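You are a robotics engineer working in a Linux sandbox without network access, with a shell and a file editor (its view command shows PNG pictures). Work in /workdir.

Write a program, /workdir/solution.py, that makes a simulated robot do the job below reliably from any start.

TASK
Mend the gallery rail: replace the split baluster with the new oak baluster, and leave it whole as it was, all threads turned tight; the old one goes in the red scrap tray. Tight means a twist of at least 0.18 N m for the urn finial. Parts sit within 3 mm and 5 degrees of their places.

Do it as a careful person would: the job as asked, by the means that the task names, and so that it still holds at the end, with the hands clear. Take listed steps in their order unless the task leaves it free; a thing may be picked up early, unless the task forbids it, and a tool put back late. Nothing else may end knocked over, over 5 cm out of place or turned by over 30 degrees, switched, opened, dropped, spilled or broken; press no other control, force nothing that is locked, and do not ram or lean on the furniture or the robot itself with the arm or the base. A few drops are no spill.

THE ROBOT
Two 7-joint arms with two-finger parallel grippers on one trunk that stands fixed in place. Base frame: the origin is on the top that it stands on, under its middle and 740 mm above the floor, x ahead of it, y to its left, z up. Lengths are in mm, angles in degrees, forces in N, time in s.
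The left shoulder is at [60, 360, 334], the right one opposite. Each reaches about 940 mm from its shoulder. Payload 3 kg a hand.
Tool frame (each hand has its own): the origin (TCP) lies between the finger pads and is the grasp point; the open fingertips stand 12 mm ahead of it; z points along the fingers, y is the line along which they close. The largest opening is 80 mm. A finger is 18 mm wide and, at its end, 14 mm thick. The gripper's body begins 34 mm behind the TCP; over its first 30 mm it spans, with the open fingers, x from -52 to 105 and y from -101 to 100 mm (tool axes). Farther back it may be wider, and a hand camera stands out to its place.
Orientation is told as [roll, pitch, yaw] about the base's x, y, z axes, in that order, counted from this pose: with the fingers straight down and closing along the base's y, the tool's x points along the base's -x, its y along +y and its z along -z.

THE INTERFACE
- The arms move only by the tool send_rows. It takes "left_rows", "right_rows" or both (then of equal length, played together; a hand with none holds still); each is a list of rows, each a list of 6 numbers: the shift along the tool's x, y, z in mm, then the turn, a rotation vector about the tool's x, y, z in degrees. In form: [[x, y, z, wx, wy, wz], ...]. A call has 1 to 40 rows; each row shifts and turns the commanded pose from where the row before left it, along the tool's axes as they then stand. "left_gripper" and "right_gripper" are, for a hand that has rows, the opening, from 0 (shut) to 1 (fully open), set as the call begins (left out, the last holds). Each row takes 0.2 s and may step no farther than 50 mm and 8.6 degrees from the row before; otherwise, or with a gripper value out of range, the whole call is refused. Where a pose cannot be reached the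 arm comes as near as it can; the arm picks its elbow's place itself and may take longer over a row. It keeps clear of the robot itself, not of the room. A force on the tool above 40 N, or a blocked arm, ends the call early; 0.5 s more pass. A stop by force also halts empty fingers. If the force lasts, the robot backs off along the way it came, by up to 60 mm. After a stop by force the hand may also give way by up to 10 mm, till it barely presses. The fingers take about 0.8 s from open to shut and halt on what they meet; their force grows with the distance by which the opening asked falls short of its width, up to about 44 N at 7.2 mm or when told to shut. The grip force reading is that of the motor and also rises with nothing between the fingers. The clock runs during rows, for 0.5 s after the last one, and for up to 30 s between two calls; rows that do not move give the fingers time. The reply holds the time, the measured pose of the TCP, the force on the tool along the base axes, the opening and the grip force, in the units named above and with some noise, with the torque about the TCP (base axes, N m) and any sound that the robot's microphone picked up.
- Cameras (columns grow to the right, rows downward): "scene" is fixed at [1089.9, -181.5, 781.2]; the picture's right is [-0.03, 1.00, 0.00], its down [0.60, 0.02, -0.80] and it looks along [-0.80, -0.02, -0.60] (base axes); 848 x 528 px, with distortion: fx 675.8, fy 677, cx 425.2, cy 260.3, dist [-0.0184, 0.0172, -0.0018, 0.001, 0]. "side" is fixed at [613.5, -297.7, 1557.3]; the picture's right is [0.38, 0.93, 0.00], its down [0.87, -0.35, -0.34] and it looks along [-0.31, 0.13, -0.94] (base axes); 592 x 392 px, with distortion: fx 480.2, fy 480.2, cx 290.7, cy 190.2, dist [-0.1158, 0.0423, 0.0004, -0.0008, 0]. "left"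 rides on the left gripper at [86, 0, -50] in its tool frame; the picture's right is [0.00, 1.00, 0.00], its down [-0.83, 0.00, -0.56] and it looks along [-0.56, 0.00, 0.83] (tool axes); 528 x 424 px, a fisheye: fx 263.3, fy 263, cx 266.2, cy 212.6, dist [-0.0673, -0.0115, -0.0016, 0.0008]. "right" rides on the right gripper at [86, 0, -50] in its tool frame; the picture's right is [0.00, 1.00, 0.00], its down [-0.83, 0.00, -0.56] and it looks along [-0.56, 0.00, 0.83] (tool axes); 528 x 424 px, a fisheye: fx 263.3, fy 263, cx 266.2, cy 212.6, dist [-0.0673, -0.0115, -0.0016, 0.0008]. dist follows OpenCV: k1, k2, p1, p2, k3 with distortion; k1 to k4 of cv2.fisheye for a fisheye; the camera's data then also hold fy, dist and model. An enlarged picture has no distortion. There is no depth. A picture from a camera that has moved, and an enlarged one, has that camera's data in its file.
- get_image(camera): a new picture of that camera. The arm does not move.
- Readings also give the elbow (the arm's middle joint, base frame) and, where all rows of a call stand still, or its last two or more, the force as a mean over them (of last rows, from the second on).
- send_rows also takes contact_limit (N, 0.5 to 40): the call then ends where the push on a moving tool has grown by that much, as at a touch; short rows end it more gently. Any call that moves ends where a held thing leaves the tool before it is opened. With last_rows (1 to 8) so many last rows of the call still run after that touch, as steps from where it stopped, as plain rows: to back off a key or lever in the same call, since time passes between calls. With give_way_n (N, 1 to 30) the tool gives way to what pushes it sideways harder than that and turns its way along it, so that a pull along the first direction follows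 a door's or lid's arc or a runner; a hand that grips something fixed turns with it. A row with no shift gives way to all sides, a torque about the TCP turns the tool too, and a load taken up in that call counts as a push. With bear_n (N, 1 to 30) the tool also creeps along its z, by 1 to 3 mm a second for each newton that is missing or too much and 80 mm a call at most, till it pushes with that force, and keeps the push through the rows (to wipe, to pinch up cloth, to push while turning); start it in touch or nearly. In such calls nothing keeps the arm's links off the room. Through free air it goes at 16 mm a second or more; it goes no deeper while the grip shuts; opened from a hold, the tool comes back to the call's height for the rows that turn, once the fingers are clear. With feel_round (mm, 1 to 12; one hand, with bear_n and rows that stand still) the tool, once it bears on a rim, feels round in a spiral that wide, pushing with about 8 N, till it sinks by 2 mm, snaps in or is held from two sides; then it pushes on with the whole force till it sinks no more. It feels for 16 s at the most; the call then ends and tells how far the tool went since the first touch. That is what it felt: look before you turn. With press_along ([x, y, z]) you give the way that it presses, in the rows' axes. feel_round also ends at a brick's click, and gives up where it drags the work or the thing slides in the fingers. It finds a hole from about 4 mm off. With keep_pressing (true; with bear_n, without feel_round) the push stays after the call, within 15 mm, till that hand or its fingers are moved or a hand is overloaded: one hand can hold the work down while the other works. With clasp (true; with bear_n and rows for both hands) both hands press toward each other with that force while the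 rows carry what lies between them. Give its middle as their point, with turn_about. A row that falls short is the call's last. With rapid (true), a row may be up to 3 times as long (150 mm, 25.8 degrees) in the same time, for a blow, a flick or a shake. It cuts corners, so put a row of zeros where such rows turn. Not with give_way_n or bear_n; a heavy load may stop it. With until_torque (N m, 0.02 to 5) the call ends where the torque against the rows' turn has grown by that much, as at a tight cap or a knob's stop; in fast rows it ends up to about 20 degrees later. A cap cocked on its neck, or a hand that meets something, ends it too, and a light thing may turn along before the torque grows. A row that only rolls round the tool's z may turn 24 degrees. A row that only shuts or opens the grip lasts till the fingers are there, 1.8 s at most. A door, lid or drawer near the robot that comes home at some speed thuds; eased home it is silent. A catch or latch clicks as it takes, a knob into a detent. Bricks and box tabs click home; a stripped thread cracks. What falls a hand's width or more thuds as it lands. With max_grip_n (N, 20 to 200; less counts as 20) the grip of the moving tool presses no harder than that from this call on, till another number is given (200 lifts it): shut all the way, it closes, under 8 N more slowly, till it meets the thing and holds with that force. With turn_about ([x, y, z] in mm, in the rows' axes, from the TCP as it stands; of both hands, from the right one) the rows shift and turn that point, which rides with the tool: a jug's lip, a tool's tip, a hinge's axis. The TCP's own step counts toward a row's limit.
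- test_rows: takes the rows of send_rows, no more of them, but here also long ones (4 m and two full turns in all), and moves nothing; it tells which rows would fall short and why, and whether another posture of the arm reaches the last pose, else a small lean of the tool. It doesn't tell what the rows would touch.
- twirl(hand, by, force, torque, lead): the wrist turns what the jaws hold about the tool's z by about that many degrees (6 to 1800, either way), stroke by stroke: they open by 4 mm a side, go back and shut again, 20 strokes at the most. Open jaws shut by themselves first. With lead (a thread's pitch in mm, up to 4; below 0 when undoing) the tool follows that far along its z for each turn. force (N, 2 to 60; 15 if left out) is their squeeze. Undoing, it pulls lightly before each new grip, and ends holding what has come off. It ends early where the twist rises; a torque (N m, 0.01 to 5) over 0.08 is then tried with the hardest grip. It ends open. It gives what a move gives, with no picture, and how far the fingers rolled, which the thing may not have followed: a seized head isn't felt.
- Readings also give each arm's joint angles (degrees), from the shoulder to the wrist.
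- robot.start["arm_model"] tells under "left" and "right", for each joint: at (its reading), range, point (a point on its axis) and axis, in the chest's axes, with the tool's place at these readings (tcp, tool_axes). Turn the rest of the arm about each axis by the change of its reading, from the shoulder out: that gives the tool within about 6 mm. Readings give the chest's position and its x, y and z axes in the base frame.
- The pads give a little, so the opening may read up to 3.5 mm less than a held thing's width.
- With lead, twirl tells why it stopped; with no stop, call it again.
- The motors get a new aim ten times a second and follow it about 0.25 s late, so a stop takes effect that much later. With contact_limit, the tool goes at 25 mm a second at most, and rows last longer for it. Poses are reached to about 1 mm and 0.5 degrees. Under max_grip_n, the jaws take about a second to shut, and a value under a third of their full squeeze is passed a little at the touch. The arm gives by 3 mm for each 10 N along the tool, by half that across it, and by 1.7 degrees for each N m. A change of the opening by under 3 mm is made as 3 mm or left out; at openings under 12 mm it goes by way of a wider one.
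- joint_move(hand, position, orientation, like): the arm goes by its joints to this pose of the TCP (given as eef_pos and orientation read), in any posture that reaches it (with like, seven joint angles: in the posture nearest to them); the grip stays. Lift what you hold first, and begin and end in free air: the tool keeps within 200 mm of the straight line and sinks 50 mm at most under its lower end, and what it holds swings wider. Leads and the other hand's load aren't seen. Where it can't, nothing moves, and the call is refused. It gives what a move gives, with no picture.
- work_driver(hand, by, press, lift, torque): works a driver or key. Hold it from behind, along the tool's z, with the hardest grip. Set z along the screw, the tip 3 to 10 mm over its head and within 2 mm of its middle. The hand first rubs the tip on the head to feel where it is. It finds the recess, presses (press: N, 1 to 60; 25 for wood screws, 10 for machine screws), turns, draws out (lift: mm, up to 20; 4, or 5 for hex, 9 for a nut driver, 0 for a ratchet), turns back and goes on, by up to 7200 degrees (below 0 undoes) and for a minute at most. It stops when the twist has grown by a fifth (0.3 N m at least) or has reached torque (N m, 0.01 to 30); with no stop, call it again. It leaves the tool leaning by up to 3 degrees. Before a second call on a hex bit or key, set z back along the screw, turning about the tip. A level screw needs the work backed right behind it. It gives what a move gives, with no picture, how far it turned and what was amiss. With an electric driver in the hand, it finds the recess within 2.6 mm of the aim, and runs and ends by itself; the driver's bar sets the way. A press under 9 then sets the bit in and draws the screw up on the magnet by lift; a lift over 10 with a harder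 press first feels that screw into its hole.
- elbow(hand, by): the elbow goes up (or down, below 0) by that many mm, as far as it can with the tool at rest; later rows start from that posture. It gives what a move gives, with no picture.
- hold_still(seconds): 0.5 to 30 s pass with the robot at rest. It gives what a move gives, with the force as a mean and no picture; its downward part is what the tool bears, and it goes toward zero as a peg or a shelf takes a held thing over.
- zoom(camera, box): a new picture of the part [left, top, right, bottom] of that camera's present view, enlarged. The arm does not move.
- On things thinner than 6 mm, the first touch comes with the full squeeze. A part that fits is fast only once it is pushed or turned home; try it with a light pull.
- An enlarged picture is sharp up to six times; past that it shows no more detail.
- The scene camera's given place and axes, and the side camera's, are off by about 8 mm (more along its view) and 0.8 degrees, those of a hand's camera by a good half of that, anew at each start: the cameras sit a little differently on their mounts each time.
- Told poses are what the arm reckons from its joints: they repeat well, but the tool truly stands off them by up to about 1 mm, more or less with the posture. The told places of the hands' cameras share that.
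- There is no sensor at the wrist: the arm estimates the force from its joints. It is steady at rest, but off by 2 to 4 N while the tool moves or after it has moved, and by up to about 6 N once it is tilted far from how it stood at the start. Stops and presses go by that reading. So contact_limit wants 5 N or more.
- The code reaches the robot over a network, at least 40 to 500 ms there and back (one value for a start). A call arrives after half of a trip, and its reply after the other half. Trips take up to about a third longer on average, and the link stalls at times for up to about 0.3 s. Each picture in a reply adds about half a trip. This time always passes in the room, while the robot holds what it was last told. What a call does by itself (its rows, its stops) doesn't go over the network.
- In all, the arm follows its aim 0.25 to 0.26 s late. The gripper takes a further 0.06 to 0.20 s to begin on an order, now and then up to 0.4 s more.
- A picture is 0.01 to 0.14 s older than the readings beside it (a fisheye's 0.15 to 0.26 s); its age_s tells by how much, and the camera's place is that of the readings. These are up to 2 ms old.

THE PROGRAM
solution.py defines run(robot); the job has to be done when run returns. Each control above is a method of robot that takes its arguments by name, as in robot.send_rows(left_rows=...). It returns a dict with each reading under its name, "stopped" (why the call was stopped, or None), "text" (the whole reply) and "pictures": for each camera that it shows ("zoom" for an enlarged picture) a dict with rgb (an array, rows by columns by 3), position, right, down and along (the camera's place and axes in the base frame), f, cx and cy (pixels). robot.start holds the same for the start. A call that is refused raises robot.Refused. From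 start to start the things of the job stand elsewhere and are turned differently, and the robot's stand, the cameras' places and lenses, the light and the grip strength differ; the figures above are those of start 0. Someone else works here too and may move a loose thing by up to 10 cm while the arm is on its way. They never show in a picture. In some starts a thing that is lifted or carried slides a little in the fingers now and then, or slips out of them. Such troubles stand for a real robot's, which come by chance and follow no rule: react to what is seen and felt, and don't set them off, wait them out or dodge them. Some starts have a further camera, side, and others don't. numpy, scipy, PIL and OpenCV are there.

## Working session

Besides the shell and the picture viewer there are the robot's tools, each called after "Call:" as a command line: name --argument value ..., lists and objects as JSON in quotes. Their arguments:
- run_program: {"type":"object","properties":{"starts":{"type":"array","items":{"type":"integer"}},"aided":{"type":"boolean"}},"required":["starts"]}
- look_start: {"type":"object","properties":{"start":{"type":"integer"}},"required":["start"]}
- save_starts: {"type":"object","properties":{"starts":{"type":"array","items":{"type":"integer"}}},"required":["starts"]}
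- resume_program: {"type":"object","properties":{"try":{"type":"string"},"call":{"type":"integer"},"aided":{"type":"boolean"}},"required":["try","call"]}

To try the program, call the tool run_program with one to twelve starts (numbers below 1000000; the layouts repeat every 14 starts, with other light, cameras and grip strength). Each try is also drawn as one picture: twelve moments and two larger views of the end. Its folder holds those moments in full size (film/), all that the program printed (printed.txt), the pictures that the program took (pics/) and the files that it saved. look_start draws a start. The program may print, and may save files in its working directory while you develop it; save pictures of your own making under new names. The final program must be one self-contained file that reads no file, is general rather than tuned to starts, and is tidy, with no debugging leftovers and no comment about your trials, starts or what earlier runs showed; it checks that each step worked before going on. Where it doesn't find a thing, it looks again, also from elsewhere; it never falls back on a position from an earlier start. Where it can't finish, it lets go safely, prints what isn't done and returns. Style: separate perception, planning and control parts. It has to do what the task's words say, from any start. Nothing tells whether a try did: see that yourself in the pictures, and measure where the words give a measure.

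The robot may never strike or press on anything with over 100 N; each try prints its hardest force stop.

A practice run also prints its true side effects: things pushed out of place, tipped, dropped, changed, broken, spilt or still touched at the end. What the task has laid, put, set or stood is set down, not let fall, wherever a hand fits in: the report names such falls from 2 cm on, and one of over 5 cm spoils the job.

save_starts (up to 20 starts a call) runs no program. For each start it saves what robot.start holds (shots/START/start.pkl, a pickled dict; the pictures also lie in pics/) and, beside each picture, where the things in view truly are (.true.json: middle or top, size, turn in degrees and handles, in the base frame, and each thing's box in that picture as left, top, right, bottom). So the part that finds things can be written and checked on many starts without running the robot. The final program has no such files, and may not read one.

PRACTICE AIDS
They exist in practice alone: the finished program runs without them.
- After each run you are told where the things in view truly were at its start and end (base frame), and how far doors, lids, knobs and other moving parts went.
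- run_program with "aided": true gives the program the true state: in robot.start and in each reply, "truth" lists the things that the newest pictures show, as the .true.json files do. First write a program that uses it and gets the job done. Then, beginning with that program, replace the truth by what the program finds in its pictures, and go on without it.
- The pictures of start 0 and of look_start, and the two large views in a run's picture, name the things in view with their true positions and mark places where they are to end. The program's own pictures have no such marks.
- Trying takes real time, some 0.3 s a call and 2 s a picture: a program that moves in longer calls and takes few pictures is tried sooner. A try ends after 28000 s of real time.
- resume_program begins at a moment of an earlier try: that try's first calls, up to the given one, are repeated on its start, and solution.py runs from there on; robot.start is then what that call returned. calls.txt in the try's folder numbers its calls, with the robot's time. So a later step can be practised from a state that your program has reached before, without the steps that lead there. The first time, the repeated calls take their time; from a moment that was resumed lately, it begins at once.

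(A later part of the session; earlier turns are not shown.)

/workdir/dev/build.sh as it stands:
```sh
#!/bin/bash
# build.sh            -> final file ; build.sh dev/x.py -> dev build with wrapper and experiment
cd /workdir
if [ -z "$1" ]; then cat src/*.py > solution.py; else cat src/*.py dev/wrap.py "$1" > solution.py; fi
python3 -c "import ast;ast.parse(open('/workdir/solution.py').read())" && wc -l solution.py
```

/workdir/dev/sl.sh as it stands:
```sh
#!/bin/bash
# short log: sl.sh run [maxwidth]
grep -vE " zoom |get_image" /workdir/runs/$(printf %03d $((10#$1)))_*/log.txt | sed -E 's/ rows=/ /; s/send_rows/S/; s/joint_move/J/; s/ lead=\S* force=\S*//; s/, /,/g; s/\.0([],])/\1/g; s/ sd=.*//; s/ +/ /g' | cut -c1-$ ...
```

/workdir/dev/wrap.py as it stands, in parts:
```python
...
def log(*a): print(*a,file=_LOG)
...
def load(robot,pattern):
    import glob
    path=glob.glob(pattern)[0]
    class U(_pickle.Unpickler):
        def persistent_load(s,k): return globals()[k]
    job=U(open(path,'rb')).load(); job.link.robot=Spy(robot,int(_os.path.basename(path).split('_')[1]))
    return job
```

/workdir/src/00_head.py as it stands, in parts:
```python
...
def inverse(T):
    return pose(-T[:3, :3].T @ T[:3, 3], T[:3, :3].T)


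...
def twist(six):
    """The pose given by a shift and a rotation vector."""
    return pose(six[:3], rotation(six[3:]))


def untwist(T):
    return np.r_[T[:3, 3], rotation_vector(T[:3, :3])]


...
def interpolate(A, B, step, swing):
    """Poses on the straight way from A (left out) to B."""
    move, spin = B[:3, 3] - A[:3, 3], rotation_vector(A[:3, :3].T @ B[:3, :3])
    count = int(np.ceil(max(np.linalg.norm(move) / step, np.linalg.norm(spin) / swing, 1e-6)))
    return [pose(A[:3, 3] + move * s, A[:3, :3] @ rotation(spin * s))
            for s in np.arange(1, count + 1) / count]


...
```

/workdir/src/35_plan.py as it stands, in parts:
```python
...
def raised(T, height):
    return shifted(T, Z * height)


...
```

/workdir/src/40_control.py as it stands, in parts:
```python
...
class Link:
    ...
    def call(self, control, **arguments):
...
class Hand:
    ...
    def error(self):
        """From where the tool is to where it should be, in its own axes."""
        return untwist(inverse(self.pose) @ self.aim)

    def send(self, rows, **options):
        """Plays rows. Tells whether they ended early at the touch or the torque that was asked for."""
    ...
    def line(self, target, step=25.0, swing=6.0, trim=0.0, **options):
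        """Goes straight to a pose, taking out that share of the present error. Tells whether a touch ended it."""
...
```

Call:
resume_program --try "014_start9" --call 223 --aided true

```text
start 9: the program ran to its end; ended at 657 s after 33 calls; force stops 0; side effects: none; picture: runs/015_start9/film.png
truly, at the start (base frame, mm): gallery base rail middle [121.0, -100.0, 95.0], turned 45.0 degrees; oak baluster middle [42.0, -179.0, 90.0], turned 45.0 degrees; oak baluster middle [81.0, -139.0, 90.0], turned 45.0 degrees; oak baluster middle [121.0, -100.0, 90.0], turned 45.0 degrees; oak baluster middle [383.0, -63.0, 11.0], turned 42.0 degrees; oak baluster middle [200.0, -21.0, 90.0], turned 45.0 degrees; mortised sub rail middle [121.0, -100.0, 157.0], turned 45.0 degrees; molded top rail middle [121.0, -100.0, 173.0], turned 45.0 degrees; urn finial middle [2.0, -219.0, 209.0], turned 45.0 degrees; urn finial middle [240.0, 19.0, 209.0], turned 45.0 degrees; split baluster middle [161.0, -60.0, 90.0], turned 45.0 degrees; red scrap tray top [417.0, 106.0, 4.0], turned 45.0 degrees; red scrap tray middle [417.0, 106.0, 15.0], turned 45.0 degrees
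truly, at the end (base frame, mm): gallery base rail middle [124.0, -101.0, 95.0], turned 45.0 degrees; oak baluster middle [44.0, -180.0, 90.0], turned 45.0 degrees; oak baluster middle [84.0, -140.0, 90.0], turned 45.0 degrees; oak baluster middle [124.0, -101.0, 90.0], turned 45.0 degrees; oak baluster middle [383.0, -63.0, 11.0], turned 42.0 degrees; oak baluster middle [203.0, -22.0, 90.0], turned 45.0 degrees; mortised sub rail middle [124.0, -101.0, 157.0], turned 45.0 degrees; molded top rail middle [124.0, -101.0, 173.0], turned 45.0 degrees; urn finial middle [4.0, -219.0, 209.0], turned 45.0 degrees; urn finial middle [243.0, 17.0, 209.0], turned -15.0 degrees; split baluster middle [164.0, -61.0, 90.0], turned 45.0 degrees; red scrap tray top [417.0, 106.0, 4.0], turned 45.0 degrees; red scrap tray middle [417.0, 106.0, 15.0], turned 45.0 degrees
```

```bash
cd /workdir; dev/sl.sh 15 900 | sed -E 's/ p=[^ ]*//; s/ t=[^ ]*//'
```

```text
#224 153s hold_still r seconds=0.5 o=[-27.2,-24.6,164] F=[0.5,2.4,1.5] M=[-0.55,-0.17,0.2] w=80.0/0.1
{'stopped': None,'text': 'left hand would fall short: row 16,17,18,19,20 (row 16: joint 2,7 at its end (1 is at the shoulder); short by 2.0 mm and 6.0 degrees; another posture of the arm reaches the last pose)','left hand would fall short': 'row 16,17,18,19,20 (row 16: joint 2,7 at its end (1 is at the shoulder); short by 2.0 mm and 6.0 degrees; another posture of the arm reaches the last pose)','truth': [{'name': 'gallery base rail','centre': [124,-101,95],'size': [400,68,189],'yaw': 45,'tilt': 0,'foot_top_z': [0,189]},{'name': 'oak baluster','centre': [44,-180,90],'size': [22,22,142],'yaw': 45,'tilt': 0,'foot_top_z': [19,161]},{'name': 'oak baluster','centre': [84,-140,90],'size': [22,22,142],'yaw': 45,'tilt': 0,'foot_top_z':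 [19,161]},{'name': 'oak baluster','centre': [124,-101,90],'size': [22,22,142],'yaw': 45,'tilt': 0,'foot_top_z': [19,161]},{'name': 'oak baluster','centre': [383,-
{'stopped': None,'text': 'every row is in reach','every row is in reach': '','truth': [{'name': 'gallery base rail','centre': [124,-101,95],'size': [400,68,189],'yaw': 45,'tilt': 0,'foot_top_z': [0,189]},{'name': 'oak baluster','centre': [44,-180,90],'size': [22,22,142],'yaw': 45,'tilt': 0,'foot_top_z': [19,161]},{'name': 'oak baluster','centre': [84,-140,90],'size': [22,22,142],'yaw': 45,'tilt': 0,'foot_top_z': [19,161]},{'name': 'oak baluster','centre': [124,-101,90],'size': [22,22,142],'yaw': 45,'tilt': 0,'foot_top_z': [19,161]},{'name': 'oak baluster','centre': [383,-63,11],'size': [22,22,142],'yaw': 42,'tilt': 90,'foot_top_z': [0,22]},{'name': 'oak baluster','centre': [204,-22,90],'size': [22,22,142],'yaw': 45,'tilt': 0,'foot_top_z': [19,161]},{'name': 'mortised sub rail','centre': [124,-101,157],'size': [380,40,14],'yaw': 45,'tilt': 0,'foot_top_z': [150,164]},{'name': 'molded top r
#225 154s S l 2:[0,0,0,0,0,0] max_grip_n=200 gripper=0.0 o=[-0.1,0.1,-171.8] F=[0.1,0,-0.9] M=[-0.03,0.06,-0.08] w=34.2/26.9
#226 155s S l 3:[0,0,0,0,0,0] o=[-0.1,0.1,-171.8] F=[-0.1,0.8,0] M=[0.07,-0.01,-0.05] w=34.2/26.4
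#227 156s S l 4:[0,0,0,0,0,1] o=[-0.1,0.1,-172] F=[-0.2,0,-0.8] M=[-0.02,0.02,0.2] w=34.2/27.4
#228 157s S l 4:[0,0,0,0,0,1] o=[-0.1,0.2,-173.2] F=[-0.3,0.7,-0.4] M=[-0.02,-0.01,0.17] w=34.0/27.2
#229 158s S l 4:[0,0,0,0,0,1] o=[-0.1,0.2,-174.4] F=[-0.3,0.7,-1.6] M=[-0.01,0.05,0.15] w=34.0/27.0
#230 159s S l 4:[0,0,0,0,0,1] o=[-0.1,0.2,-175.2] F=[-0.3,0.8,-1] M=[-0.04,0.01,0.18] w=34.0/27.5
#231 160s S l 4:[0,0,0,0,0,1] o=[-0.1,0.2,-176.2] F=[0.1,0.7,-0.8] M=[-0.03,0.08,0.05] w=34.0/27.2
#232 161s S l 4:[0,0,0,0,0,1] o=[-0.1,0.2,-177.1] F=[1,0.6,-0.5] M=[-0.1,0.26,0.05] w=34.0/27.1
#233 161s S l 4:[0,0,0,0,0,1] o=[-0.1,0.2,-178.4] F=[-0.6,-0.2,-0.1] M=[0.05,0.03,0.03] w=33.9/27.2
#234 162s S l 4:[0,0,0,0,0,1] o=[-0.1,0.2,-179] F=[-1.3,-0.1,-0.8] M=[-0.05,-0.04,0.06] w=33.9/26.8
#235 163s S l 4:[0,0,0,0,0,1] o=[-0.1,0.2,179.8] F=[-1.4,-0.4,0.2] M=[0,-0.09,0.17] w=33.9/27.2
#236 164s S l 4:[0,0,0,0,0,1] o=[0,0.2,178.7] F=[0.9,-0.1,-0.4] M=[0.03,0.13,0.19] w=33.9/27.1
#237 166s S l 4:[0,0,0,0,0,3] o=[0,0.3,176] F=[-1.6,0.8,1.8] M=[0.19,-0.1,0.25] w=33.9/26.9
#238 167s S l 4:[0,0,0,0,0,3] o=[0,0.3,173.1] F=[-1.1,0.7,-0.8] M=[0.15,-0.12,0.34] w=33.9/27.3
#239 168s S l 4:[0,0,0,0,0,3] o=[0,0.3,170.2] F=[-0.4,-0.3,-1.2] M=[0.17,-0.17,0.38] w=33.9/26.8
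#240 169s S l 4:[0,0,0,0,0,3] o=[-0.3,0.2,167.1] F=[2.9,2.2,0.1] M=[-0.64,0.19,0.48] w=34.0/26.7
#241 170s S l 4:[0,0,0,0,0,3] o=[-0.3,0.3,164] F=[-0.1,2.1,1.1] M=[-0.25,0.07,0.76] w=34.0/27.3
#242 171s S l 4:[0,0,0,0,0,3] o=[0,-0.1,160.9] F=[-0.1,1.1,1.5] M=[0.22,-0.08,0.38] w=34.2/26.9
#243 172s S l 4:[0,0,0,0,0,3] o=[0,-0.1,158.1] F=[-0.4,-1,-2.7] M=[-0.23,-0.04,0.32] w=34.4/26.9
#244 173s S l 4:[0,0,0,0,0,3] o=[0,-0.1,154.6] F=[2.3,1.7,-1.3] M=[-0.29,0.09,0.35] w=34.4/27.1
#245 174s S l 4:[0,0,0,0,0,3] o=[0,-0.1,151.9] F=[-2,1.8,0.1] M=[0.36,-0.12,0.31] w=34.4/26.9
#246 175s S l 4:[0,0,0,0,0,3] o=[0,0,148.6] F=[0.4,-0.9,-0.2] M=[-0.25,0.03,0.1] w=34.0/26.7
#247 176s S l 4:[0,0,0,0,0,3] o=[0,0,145.7] F=[0.8,0.6,-0.3] M=[-0.18,0.08,0.01] w=33.9/27.3
#248 177s S l 4:[0,0,0,0,0,3] o=[0,0,142.8] F=[0,-0.7,-1.2] M=[0.23,-0.21,0.59] w=33.9/27.2
#249 179s S l 4:[0,0,0,0,0,3] o=[0,0,140.2] F=[-0.1,0,0.2] M=[0.04,0.35,0.31] w=34.0/26.9
#250 179s S l 4:[0,0,0,0,0,3] o=[0,-0.1,137] F=[0.1,-0.2,-0.5] M=[-0.18,0.28,0.15] w=34.2/26.6
#251 180s S l 4:[0,0,0,0,0,3] o=[0,-0.1,134.1] F=[-0.6,0.8,-0.2] M=[-0.26,0.18,0.36] w=34.4/26.8
#252 181s S l 4:[0,0,0,0,0,3] o=[0,-0.2,130.8] F=[-0.2,0.4,-0.6] M=[-0.04,0.05,0.1] w=34.4/27.6
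#253 182s S l 1:[0,0,0,0,0,0] gripper=0.6875 o=[0,-0.2,130.2] F=[0.3,1.1,-1.6] M=[-0.06,0.03,0.05] w=55.4/0.1
 TRUTH galleryb[124,-101,95]/45/0 oakbalus[44,-180,90]/45/0 oakbalus[84,-140,90]/45/0 oakbalus[124,-101,90]/45/0 oakbalus[383,-63,11]/42/90 oakbalus[203,-22,90]/45/0 mortised[124,-101,157]/45/0 moldedto[124,-101,173]/45/0 urnfinia[4,-219,209]/45/0 urnfinia[243,17,209]/-15/0 splitbal[164,-61,90]/45/0 redscrap[417,106,15]/45/0
```

```bash
cd /workdir; cat > dev/x7.py <<'E'
def run(robot):
    job=load(robot,'/workdir/runs/012_start9/state_0075*'); job.link.robot.n=223; L=job.hands['left']; scene=job.scene
    job.link.call('hold_still',seconds=0.5); L.aim=L.pose
    L.line(raised(L.aim,90)); T0=L.aim
    def st(row,n,tag):
        for i in range(n):
            L.send([row]); L.aim=L.aim@twist(np.array(row,float)); log('  E',tag,untwist(inverse(T0)@L.aim),untwist(inverse(T0)@L.pose))
    st([0]*6,3,'still')
    st([0,0,0,0,0,.07],10,'yaw+'); st([0,0,0,0,0,-.07],10,'yaw-')
    st([0,.15,0,0,0,0],10,'y+'); st([0,-.15,0,0,0,0],10,'y-')
    st([0,0,2,0,0,0],10,'down')
E
dev/build.sh dev/x7.py
```

```text
1308 solution.py
```

Call:
resume_program --try "014_start9" --call 223

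```text
start 9: the program ran to its end; ended at 659 s after 55 calls; force stops 0; side effects: none; picture: runs/016_start9/film.png
truly, at the start (base frame, mm): gallery base rail middle [121.0, -100.0, 95.0], turned 45.0 degrees; oak baluster middle [42.0, -179.0, 90.0], turned 45.0 degrees; oak baluster middle [81.0, -139.0, 90.0], turned 45.0 degrees; oak baluster middle [121.0, -100.0, 90.0], turned 45.0 degrees; oak baluster middle [383.0, -63.0, 11.0], turned 42.0 degrees; oak baluster middle [200.0, -21.0, 90.0], turned 45.0 degrees; mortised sub rail middle [121.0, -100.0, 157.0], turned 45.0 degrees; molded top rail middle [121.0, -100.0, 173.0], turned 45.0 degrees; urn finial middle [2.0, -219.0, 209.0], turned 45.0 degrees; urn finial middle [240.0, 19.0, 209.0], turned 45.0 degrees; split baluster middle [161.0, -60.0, 90.0], turned 45.0 degrees; red scrap tray top [417.0, 106.0, 4.0], turned 45.0 degrees; red scrap tray middle [417.0, 106.0, 15.0], turned 45.0 degrees
truly, at the end (base frame, mm): gallery base rail middle [124.0, -101.0, 95.0], turned 45.0 degrees; oak baluster middle [44.0, -180.0, 90.0], turned 45.0 degrees; oak baluster middle [84.0, -140.0, 90.0], turned 45.0 degrees; oak baluster middle [124.0, -101.0, 90.0], turned 45.0 degrees; oak baluster middle [383.0, -63.0, 11.0], turned 42.0 degrees; oak baluster middle [204.0, -22.0, 90.0], turned 45.0 degrees; mortised sub rail middle [124.0, -101.0, 157.0], turned 45.0 degrees; molded top rail middle [124.0, -101.0, 173.0], turned 45.0 degrees; urn finial middle [5.0, -219.0, 209.0], turned 45.0 degrees; urn finial middle [243.0, 17.0, 209.0], turned 2.0 degrees; split baluster middle [164.0, -62.0, 90.0], turned 45.0 degrees; red scrap tray top [417.0, 106.0, 4.0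], turned 45.0 degrees; red scrap tray middle [417.0, 106.0, 15.0], turned 45.0 degrees
```

```bash
cd /workdir; grep "  E" runs/016_start9/log.txt | sed -E 's/ +/ /g'
```

```text
 E still [0. 0. 0. 0. 0. 0.] [-0.17 -0.23 -0.4 0. 0. 0. ]
 E still [0. 0. 0. 0. 0. 0.] [-0.17 -0.23 -0.4 0. 0. 0. ]
 E still [0. 0. 0. 0. 0. 0.] [-0.17 -0.23 -0.4 0. 0. 0. ]
 E yaw+ [ 0. 0. 0. -0. 0. 0.07] [-0.17 -0.23 -0.4 0. 0. 0. ]
 E yaw+ [ 0. 0. 0. -0. 0. 0.14] [-0.17 -0.23 -0.4 0. 0. 0. ]
 E yaw+ [ 0. 0. 0. -0. 0. 0.21] [-0.17 -0.23 -0.4 0. 0. 0. ]
 E yaw+ [ 0. 0. 0. -0. 0. 0.28] [-0.17 -0.23 -0.4 0. 0. 0. ]
 E yaw+ [ 0. 0. 0. -0. 0. 0.35] [-0.17 -0.23 -0.4 0. 0. 0. ]
 E yaw+ [ 0. 0. 0. -0. 0. 0.42] [-0.17 -0.23 -0.4 0. 0. 0. ]
 E yaw+ [ 0. 0. 0. -0. -0. 0.49] [-0.17 -0.23 -0.4 -0. 0. 0.5 ]
 E yaw+ [ 0. 0. 0. -0. -0. 0.56] [-0.17 -0.23 -0.4 -0. 0. 0.5 ]
 E yaw+ [ 0. 0. 0. -0. 0. 0.63] [-0.17 -0.23 -0.4 -0. 0. 0.5 ]
 E yaw+ [ 0. 0. 0. -0. 0. 0.7] [-0.17 -0.23 -0.4 -0. 0. 0.5 ]
 E yaw- [ 0. 0. 0. -0. 0. 0.63] [-0.17 -0.23 -0.4 -0. 0. 0.5 ]
 E yaw- [ 0. 0. 0. -0. 0. 0.56] [-0.17 -0.23 -0.4 -0. 0. 0.5 ]
 E yaw- [ 0. 0. 0. -0. 0. 0.49] [-0.17 -0.23 -0.4 -0. 0. 0.5 ]
 E yaw- [ 0. 0. 0. -0. 0. 0.42] [-0.17 -0.23 -0.4 -0. 0. 0.5 ]
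 E yaw- [ 0. 0. 0. -0. 0. 0.35] [-0.17 -0.23 -0.4 -0. 0. 0.5 ]
 E yaw- [ 0. 0. 0. -0. 0. 0.28] [-0.17 -0.23 -0.4 0. 0. 0. ]
 E yaw- [ 0. 0. 0. -0. 0. 0.21] [-0.17 -0.23 -0.3 0. 0. 0. ]
 E yaw- [ 0. 0. 0. -0. 0. 0.14] [-0.17 -0.23 -0.4 0. 0. 0. ]
 E yaw- [ 0. 0. 0. -0. 0. 0.07] [-0.17 -0.23 -0.3 0. 0. 0. ]
 E yaw- [ 0. 0. 0. -0. 0. 0.] [-0.17 -0.23 -0.4 0. 0. 0. ]
 E y+ [ 0. 0.15 0. -0. 0. 0. ] [-0.17 -0.23 -0.4 0. 0. 0. ]
 E y+ [ 0. 0.3 0. -0. 0. 0. ] [-0.17 -0.23 -0.4 0. 0. 0. ]
 E y+ [ 0. 0.45 -0. -0. 0. 0. ] [-0.3 0.66 -0.2 0. 0. 0. ]
 E y+ [ 0. 0.6 -0. -0. 0. 0. ] [-0.2 0.68 -0.2 0. 0. 0. ]
 E y+ [ 0. 0.75 -0. -0. 0. 0. ] [-0.2 0.68 -0.2 0. 0. 0. ]
 E y+ [ 0. 0.9 -0. -0. 0. 0. ] [-0.2 0.68 -0.2 0. 0. 0. ]
 E y+ [ 0. 1.05 -0. -0. 0. 0. ] [-0.2 0.68 -0.2 0. 0. 0. ]
 E y+ [ 0. 1.2 -0. -0. 0. 0. ] [-0.2 0.68 -0.2 0. 0. 0. ]
 E y+ [ 0. 1.35 -0. -0. 0. 0. ] [-0.2 0.68 -0.2 0. 0. 0. ]
 E y+ [ 0. 1.5 -0. -0. 0. 0. ] [-0.2 0.68 -0.2 0. 0. 0. ]
 E y- [ 0. 1.35 -0. -0. 0. 0. ] [-0.2 0.68 -0.2 0. 0. 0. ]
 E y- [ 0. 1.2 -0. -0. 0. 0. ] [-0.2 0.68 -0.2 0. 0. 0. ]
 E y- [ 0. 1.05 -0. -0. 0. 0. ] [-0.2 0.68 -0.2 0. 0. 0. ]
 E y- [ 0. 0.9 -0. -0. 0. 0. ] [-0.2 0.68 -0.2 0. 0. 0. ]
 E y- [ 0. 0.75 -0. -0. 0. 0. ] [-0.2 0.68 -0.2 0. 0. 0. ]
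 E y- [ 0. 0.6 -0. -0. 0. 0. ] [-0.2 0.68 -0.2 0. 0. 0. ]
 E y- [ 0. 0.45 -0. -0. 0. 0. ] [-0.2 0.68 -0.2 0. 0. 0. ]
 E y- [ 0. 0.3 0. -0. 0. 0. ] [-0.2 0.68 -0.2 0. 0. 0. ]
 E y- [ 0. 0.15 0. -0. 0. 0. ] [-0.2 0.68 -0.2 0. 0. 0. ]
 E y- [ 0. 0. 0. -0. 0. 0.] [-0.2 -0.03 -0.2 0. 0. 0. ]
 E down [ 0. -0. 2. -0. 0. 0.] [-0.3 -0.04 1.7 0. 0. 0. ]
 E down [ 0. 0. 4. -0. 0. 0.] [-0.15 0.29 3.9 0. 0. 0. ]
 E down [ 0. -0. 6. -0. 0. 0.] [-0.22 0.08 6.1 0. 0. 0. ]
 E down [ 0. 0. 8. -0. 0. 0.] [-0.31 -0.03 8.1 0.1 -0. -0. ]
 E down [ 0. -0. 10. -0. 0. 0.] [-0.24 0.19 10.2 0.1 -0. -0. ]
 E down [ 0. 0. 12. -0. 0. 0.] [-0.32 -0.02 12.2 0.1 -0. -0. ]
 E down [ 0. 0. 14. -0. 0. 0.] [-0.25 0.19 13.6 0. 0. 0. ]
 E down [ 0. 0. 16. -0. 0. 0.] [-0.17 0.31 15.8 0. 0. 0. ]
 E down [ 0. 0. 18. -0. 0. 0.] [-0.36 0.19 18. 0. 0. 0. ]
 E down [ 0. 0. 20. -0. 0. 0.] [-0.28 0.3 20.1 0.1 -0. -0. ]
```

```bash
cd /workdir; cat > dev/x7.py <<'E'
def run(robot):
    job=load(robot,'/workdir/runs/012_start9/state_0075*'); job.link.robot.n=223; L=job.hands['left']; scene=job.scene
    job.link.call('hold_still',seconds=0.5); L.aim=L.pose
    L.line(raised(L.aim,90)); T0=L.aim; rng=np.random.default_rng(1)
    for tag,w,n in (('fast',(2,2,-2,.7,.7,1.5),1),('slow',(2,2,-2,.7,.7,1.5),4),('slowbig',(5,5,-5,1,1,3),5),('yawonly',(0,2,0,0,0,1.5),3)):
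        E=[]
        for i in range(7):
            T=T0@twist(rng.normal(0,[.4,.4,.4,.1,.1,.3])); A=T@twist(np.array(w,float))
            way=[L.aim,A]+interpolate(A,T,np.linalg.norm(w[:3])/n*1.01,99)
            L.send([untwist(inverse(a)@b) for a,b in zip(way,way[1:])]); L.aim=T
            e=L.error(); E.append(e); log('  E',tag,e)
        log('  E mean',np.mean(E,0),'sd',np.std(E,0))
E
dev/build.sh dev/x7.py
```

```text
1309 solution.py
```

Call:
resume_program --try "014_start9" --call 223

```text
start 9: the program ran to its end; ended at 658 s after 30 calls; force stops 0; side effects: none; picture: runs/017_start9/film.png
truly, at the start (base frame, mm): gallery base rail middle [121.0, -100.0, 95.0], turned 45.0 degrees; oak baluster middle [42.0, -179.0, 90.0], turned 45.0 degrees; oak baluster middle [81.0, -139.0, 90.0], turned 45.0 degrees; oak baluster middle [121.0, -100.0, 90.0], turned 45.0 degrees; oak baluster middle [383.0, -63.0, 11.0], turned 42.0 degrees; oak baluster middle [200.0, -21.0, 90.0], turned 45.0 degrees; mortised sub rail middle [121.0, -100.0, 157.0], turned 45.0 degrees; molded top rail middle [121.0, -100.0, 173.0], turned 45.0 degrees; urn finial middle [2.0, -219.0, 209.0], turned 45.0 degrees; urn finial middle [240.0, 19.0, 209.0], turned 45.0 degrees; split baluster middle [161.0, -60.0, 90.0], turned 45.0 degrees; red scrap tray top [417.0, 106.0, 4.0], turned 45.0 degrees; red scrap tray middle [417.0, 106.0, 15.0], turned 45.0 degrees
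truly, at the end (base frame, mm): gallery base rail middle [124.0, -101.0, 95.0], turned 45.0 degrees; oak baluster middle [44.0, -180.0, 90.0], turned 45.0 degrees; oak baluster middle [84.0, -140.0, 90.0], turned 45.0 degrees; oak baluster middle [124.0, -101.0, 90.0], turned 45.0 degrees; oak baluster middle [383.0, -63.0, 11.0], turned 42.0 degrees; oak baluster middle [204.0, -22.0, 90.0], turned 45.0 degrees; mortised sub rail middle [124.0, -101.0, 157.0], turned 45.0 degrees; molded top rail middle [124.0, -101.0, 173.0], turned 45.0 degrees; urn finial middle [5.0, -219.0, 209.0], turned 45.0 degrees; urn finial middle [243.0, 17.0, 209.0], turned 2.0 degrees; split baluster middle [164.0, -62.0, 90.0], turned 45.0 degrees; red scrap tray top [417.0, 106.0, 4.0], turned 45.0 degrees; red scrap tray middle [417.0, 106.0, 15.0], turned 45.0 degrees
```

```bash
cd /workdir; grep "  E" runs/017_start9/log.txt | sed -E 's/ +/ /g'
```

```text
 E fast [-0.09 -0.21 0.43 -0.13 0.19 0.23]
 E fast [ 0.66 -0.25 0.15 0.03 0.1 0.26]
 E fast [ 0.39 -0.57 0.01 0.16 0.1 0.01]
 E fast [ 0.51 -0.19 0.31 0.07 -0.17 0.2 ]
 E fast [ 0.47 0.38 0.43 0.06 -0.08 0.07]
 E fast [ 0.32 -0.32 0.25 0. -0.03 0.2 ]
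 E fast [ 0.19 -0.6 0.57 -0.19 0.08 0.09]
 E mean [ 0.35 -0.25 0.31 0. 0.03 0.15] sd [0.22 0.3 0.18 0.11 0.12 0.09]
 E slow [ 0.47 -0.3 0.06 -0.19 -0.2 0.25]
 E slow [-0.01 -0.08 0.73 -0.18 -0.13 0.15]
 E slow [ 0.51 -0.1 -0.13 -0.1 -0.32 0.01]
 E slow [ 0.25 -0.06 0.01 -0.21 -0.18 0.36]
 E slow [ 0.09 0.31 0.74 -0.28 -0.08 0.31]
 E slow [-0.28 0. 0.1 -0.21 -0.23 0.26]
 E slow [-0.24 -0.2 0.61 -0.28 -0.36 -0.06]
 E mean [ 0.11 -0.06 0.3 -0.21 -0.21 0.18] sd [0.29 0.18 0.35 0.06 0.09 0.15]
 E slowbig [-0.08 -0.19 0.14 -0.2 -0.05 0.34]
 E slowbig [ 0.33 0.21 0.46 -0.13 -0.39 0.13]
 E slowbig [ 0.35 -0.03 -0.07 -0.37 0.04 0.16]
 E slowbig [ 0.27 0.12 0.29 -0.16 -0.39 0.25]
 E slowbig [-0.2 -0.07 0.02 -0.09 -0.22 0.16]
 E slowbig [ 0.09 0.12 0.61 -0.15 -0.3 0.1 ]
 E slowbig [ 0.13 -0.07 -0.09 -0.24 -0.04 0.2 ]
 E mean [ 0.13 0.01 0.2 -0.19 -0.19 0.19] sd [0.2 0.13 0.25 0.08 0.16 0.08]
 E yawonly [ 0.08 0.42 0.46 -0.35 -0.03 0.06]
 E yawonly [-0.32 -0.21 0.53 -0.39 -0.03 0.31]
 E yawonly [-0.13 0.44 -0.24 -0.15 -0. 0.08]
 E yawonly [ 0.13 0.33 -0.09 -0.26 0.03 0.05]
 E yawonly [-0.32 0.78 0.08 0.01 -0.04 0.29]
 E yawonly [-0.16 0.71 -0.26 -0.4 0.09 0.03]
 E yawonly [ 0.23 0.97 0.07 -0.33 -0.3 0.06]
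 E mean [-0.07 0.49 0.08 -0.27 -0.04 0.13] sd [0.2 0.36 0.29 0.14 0.11 0.11]
```

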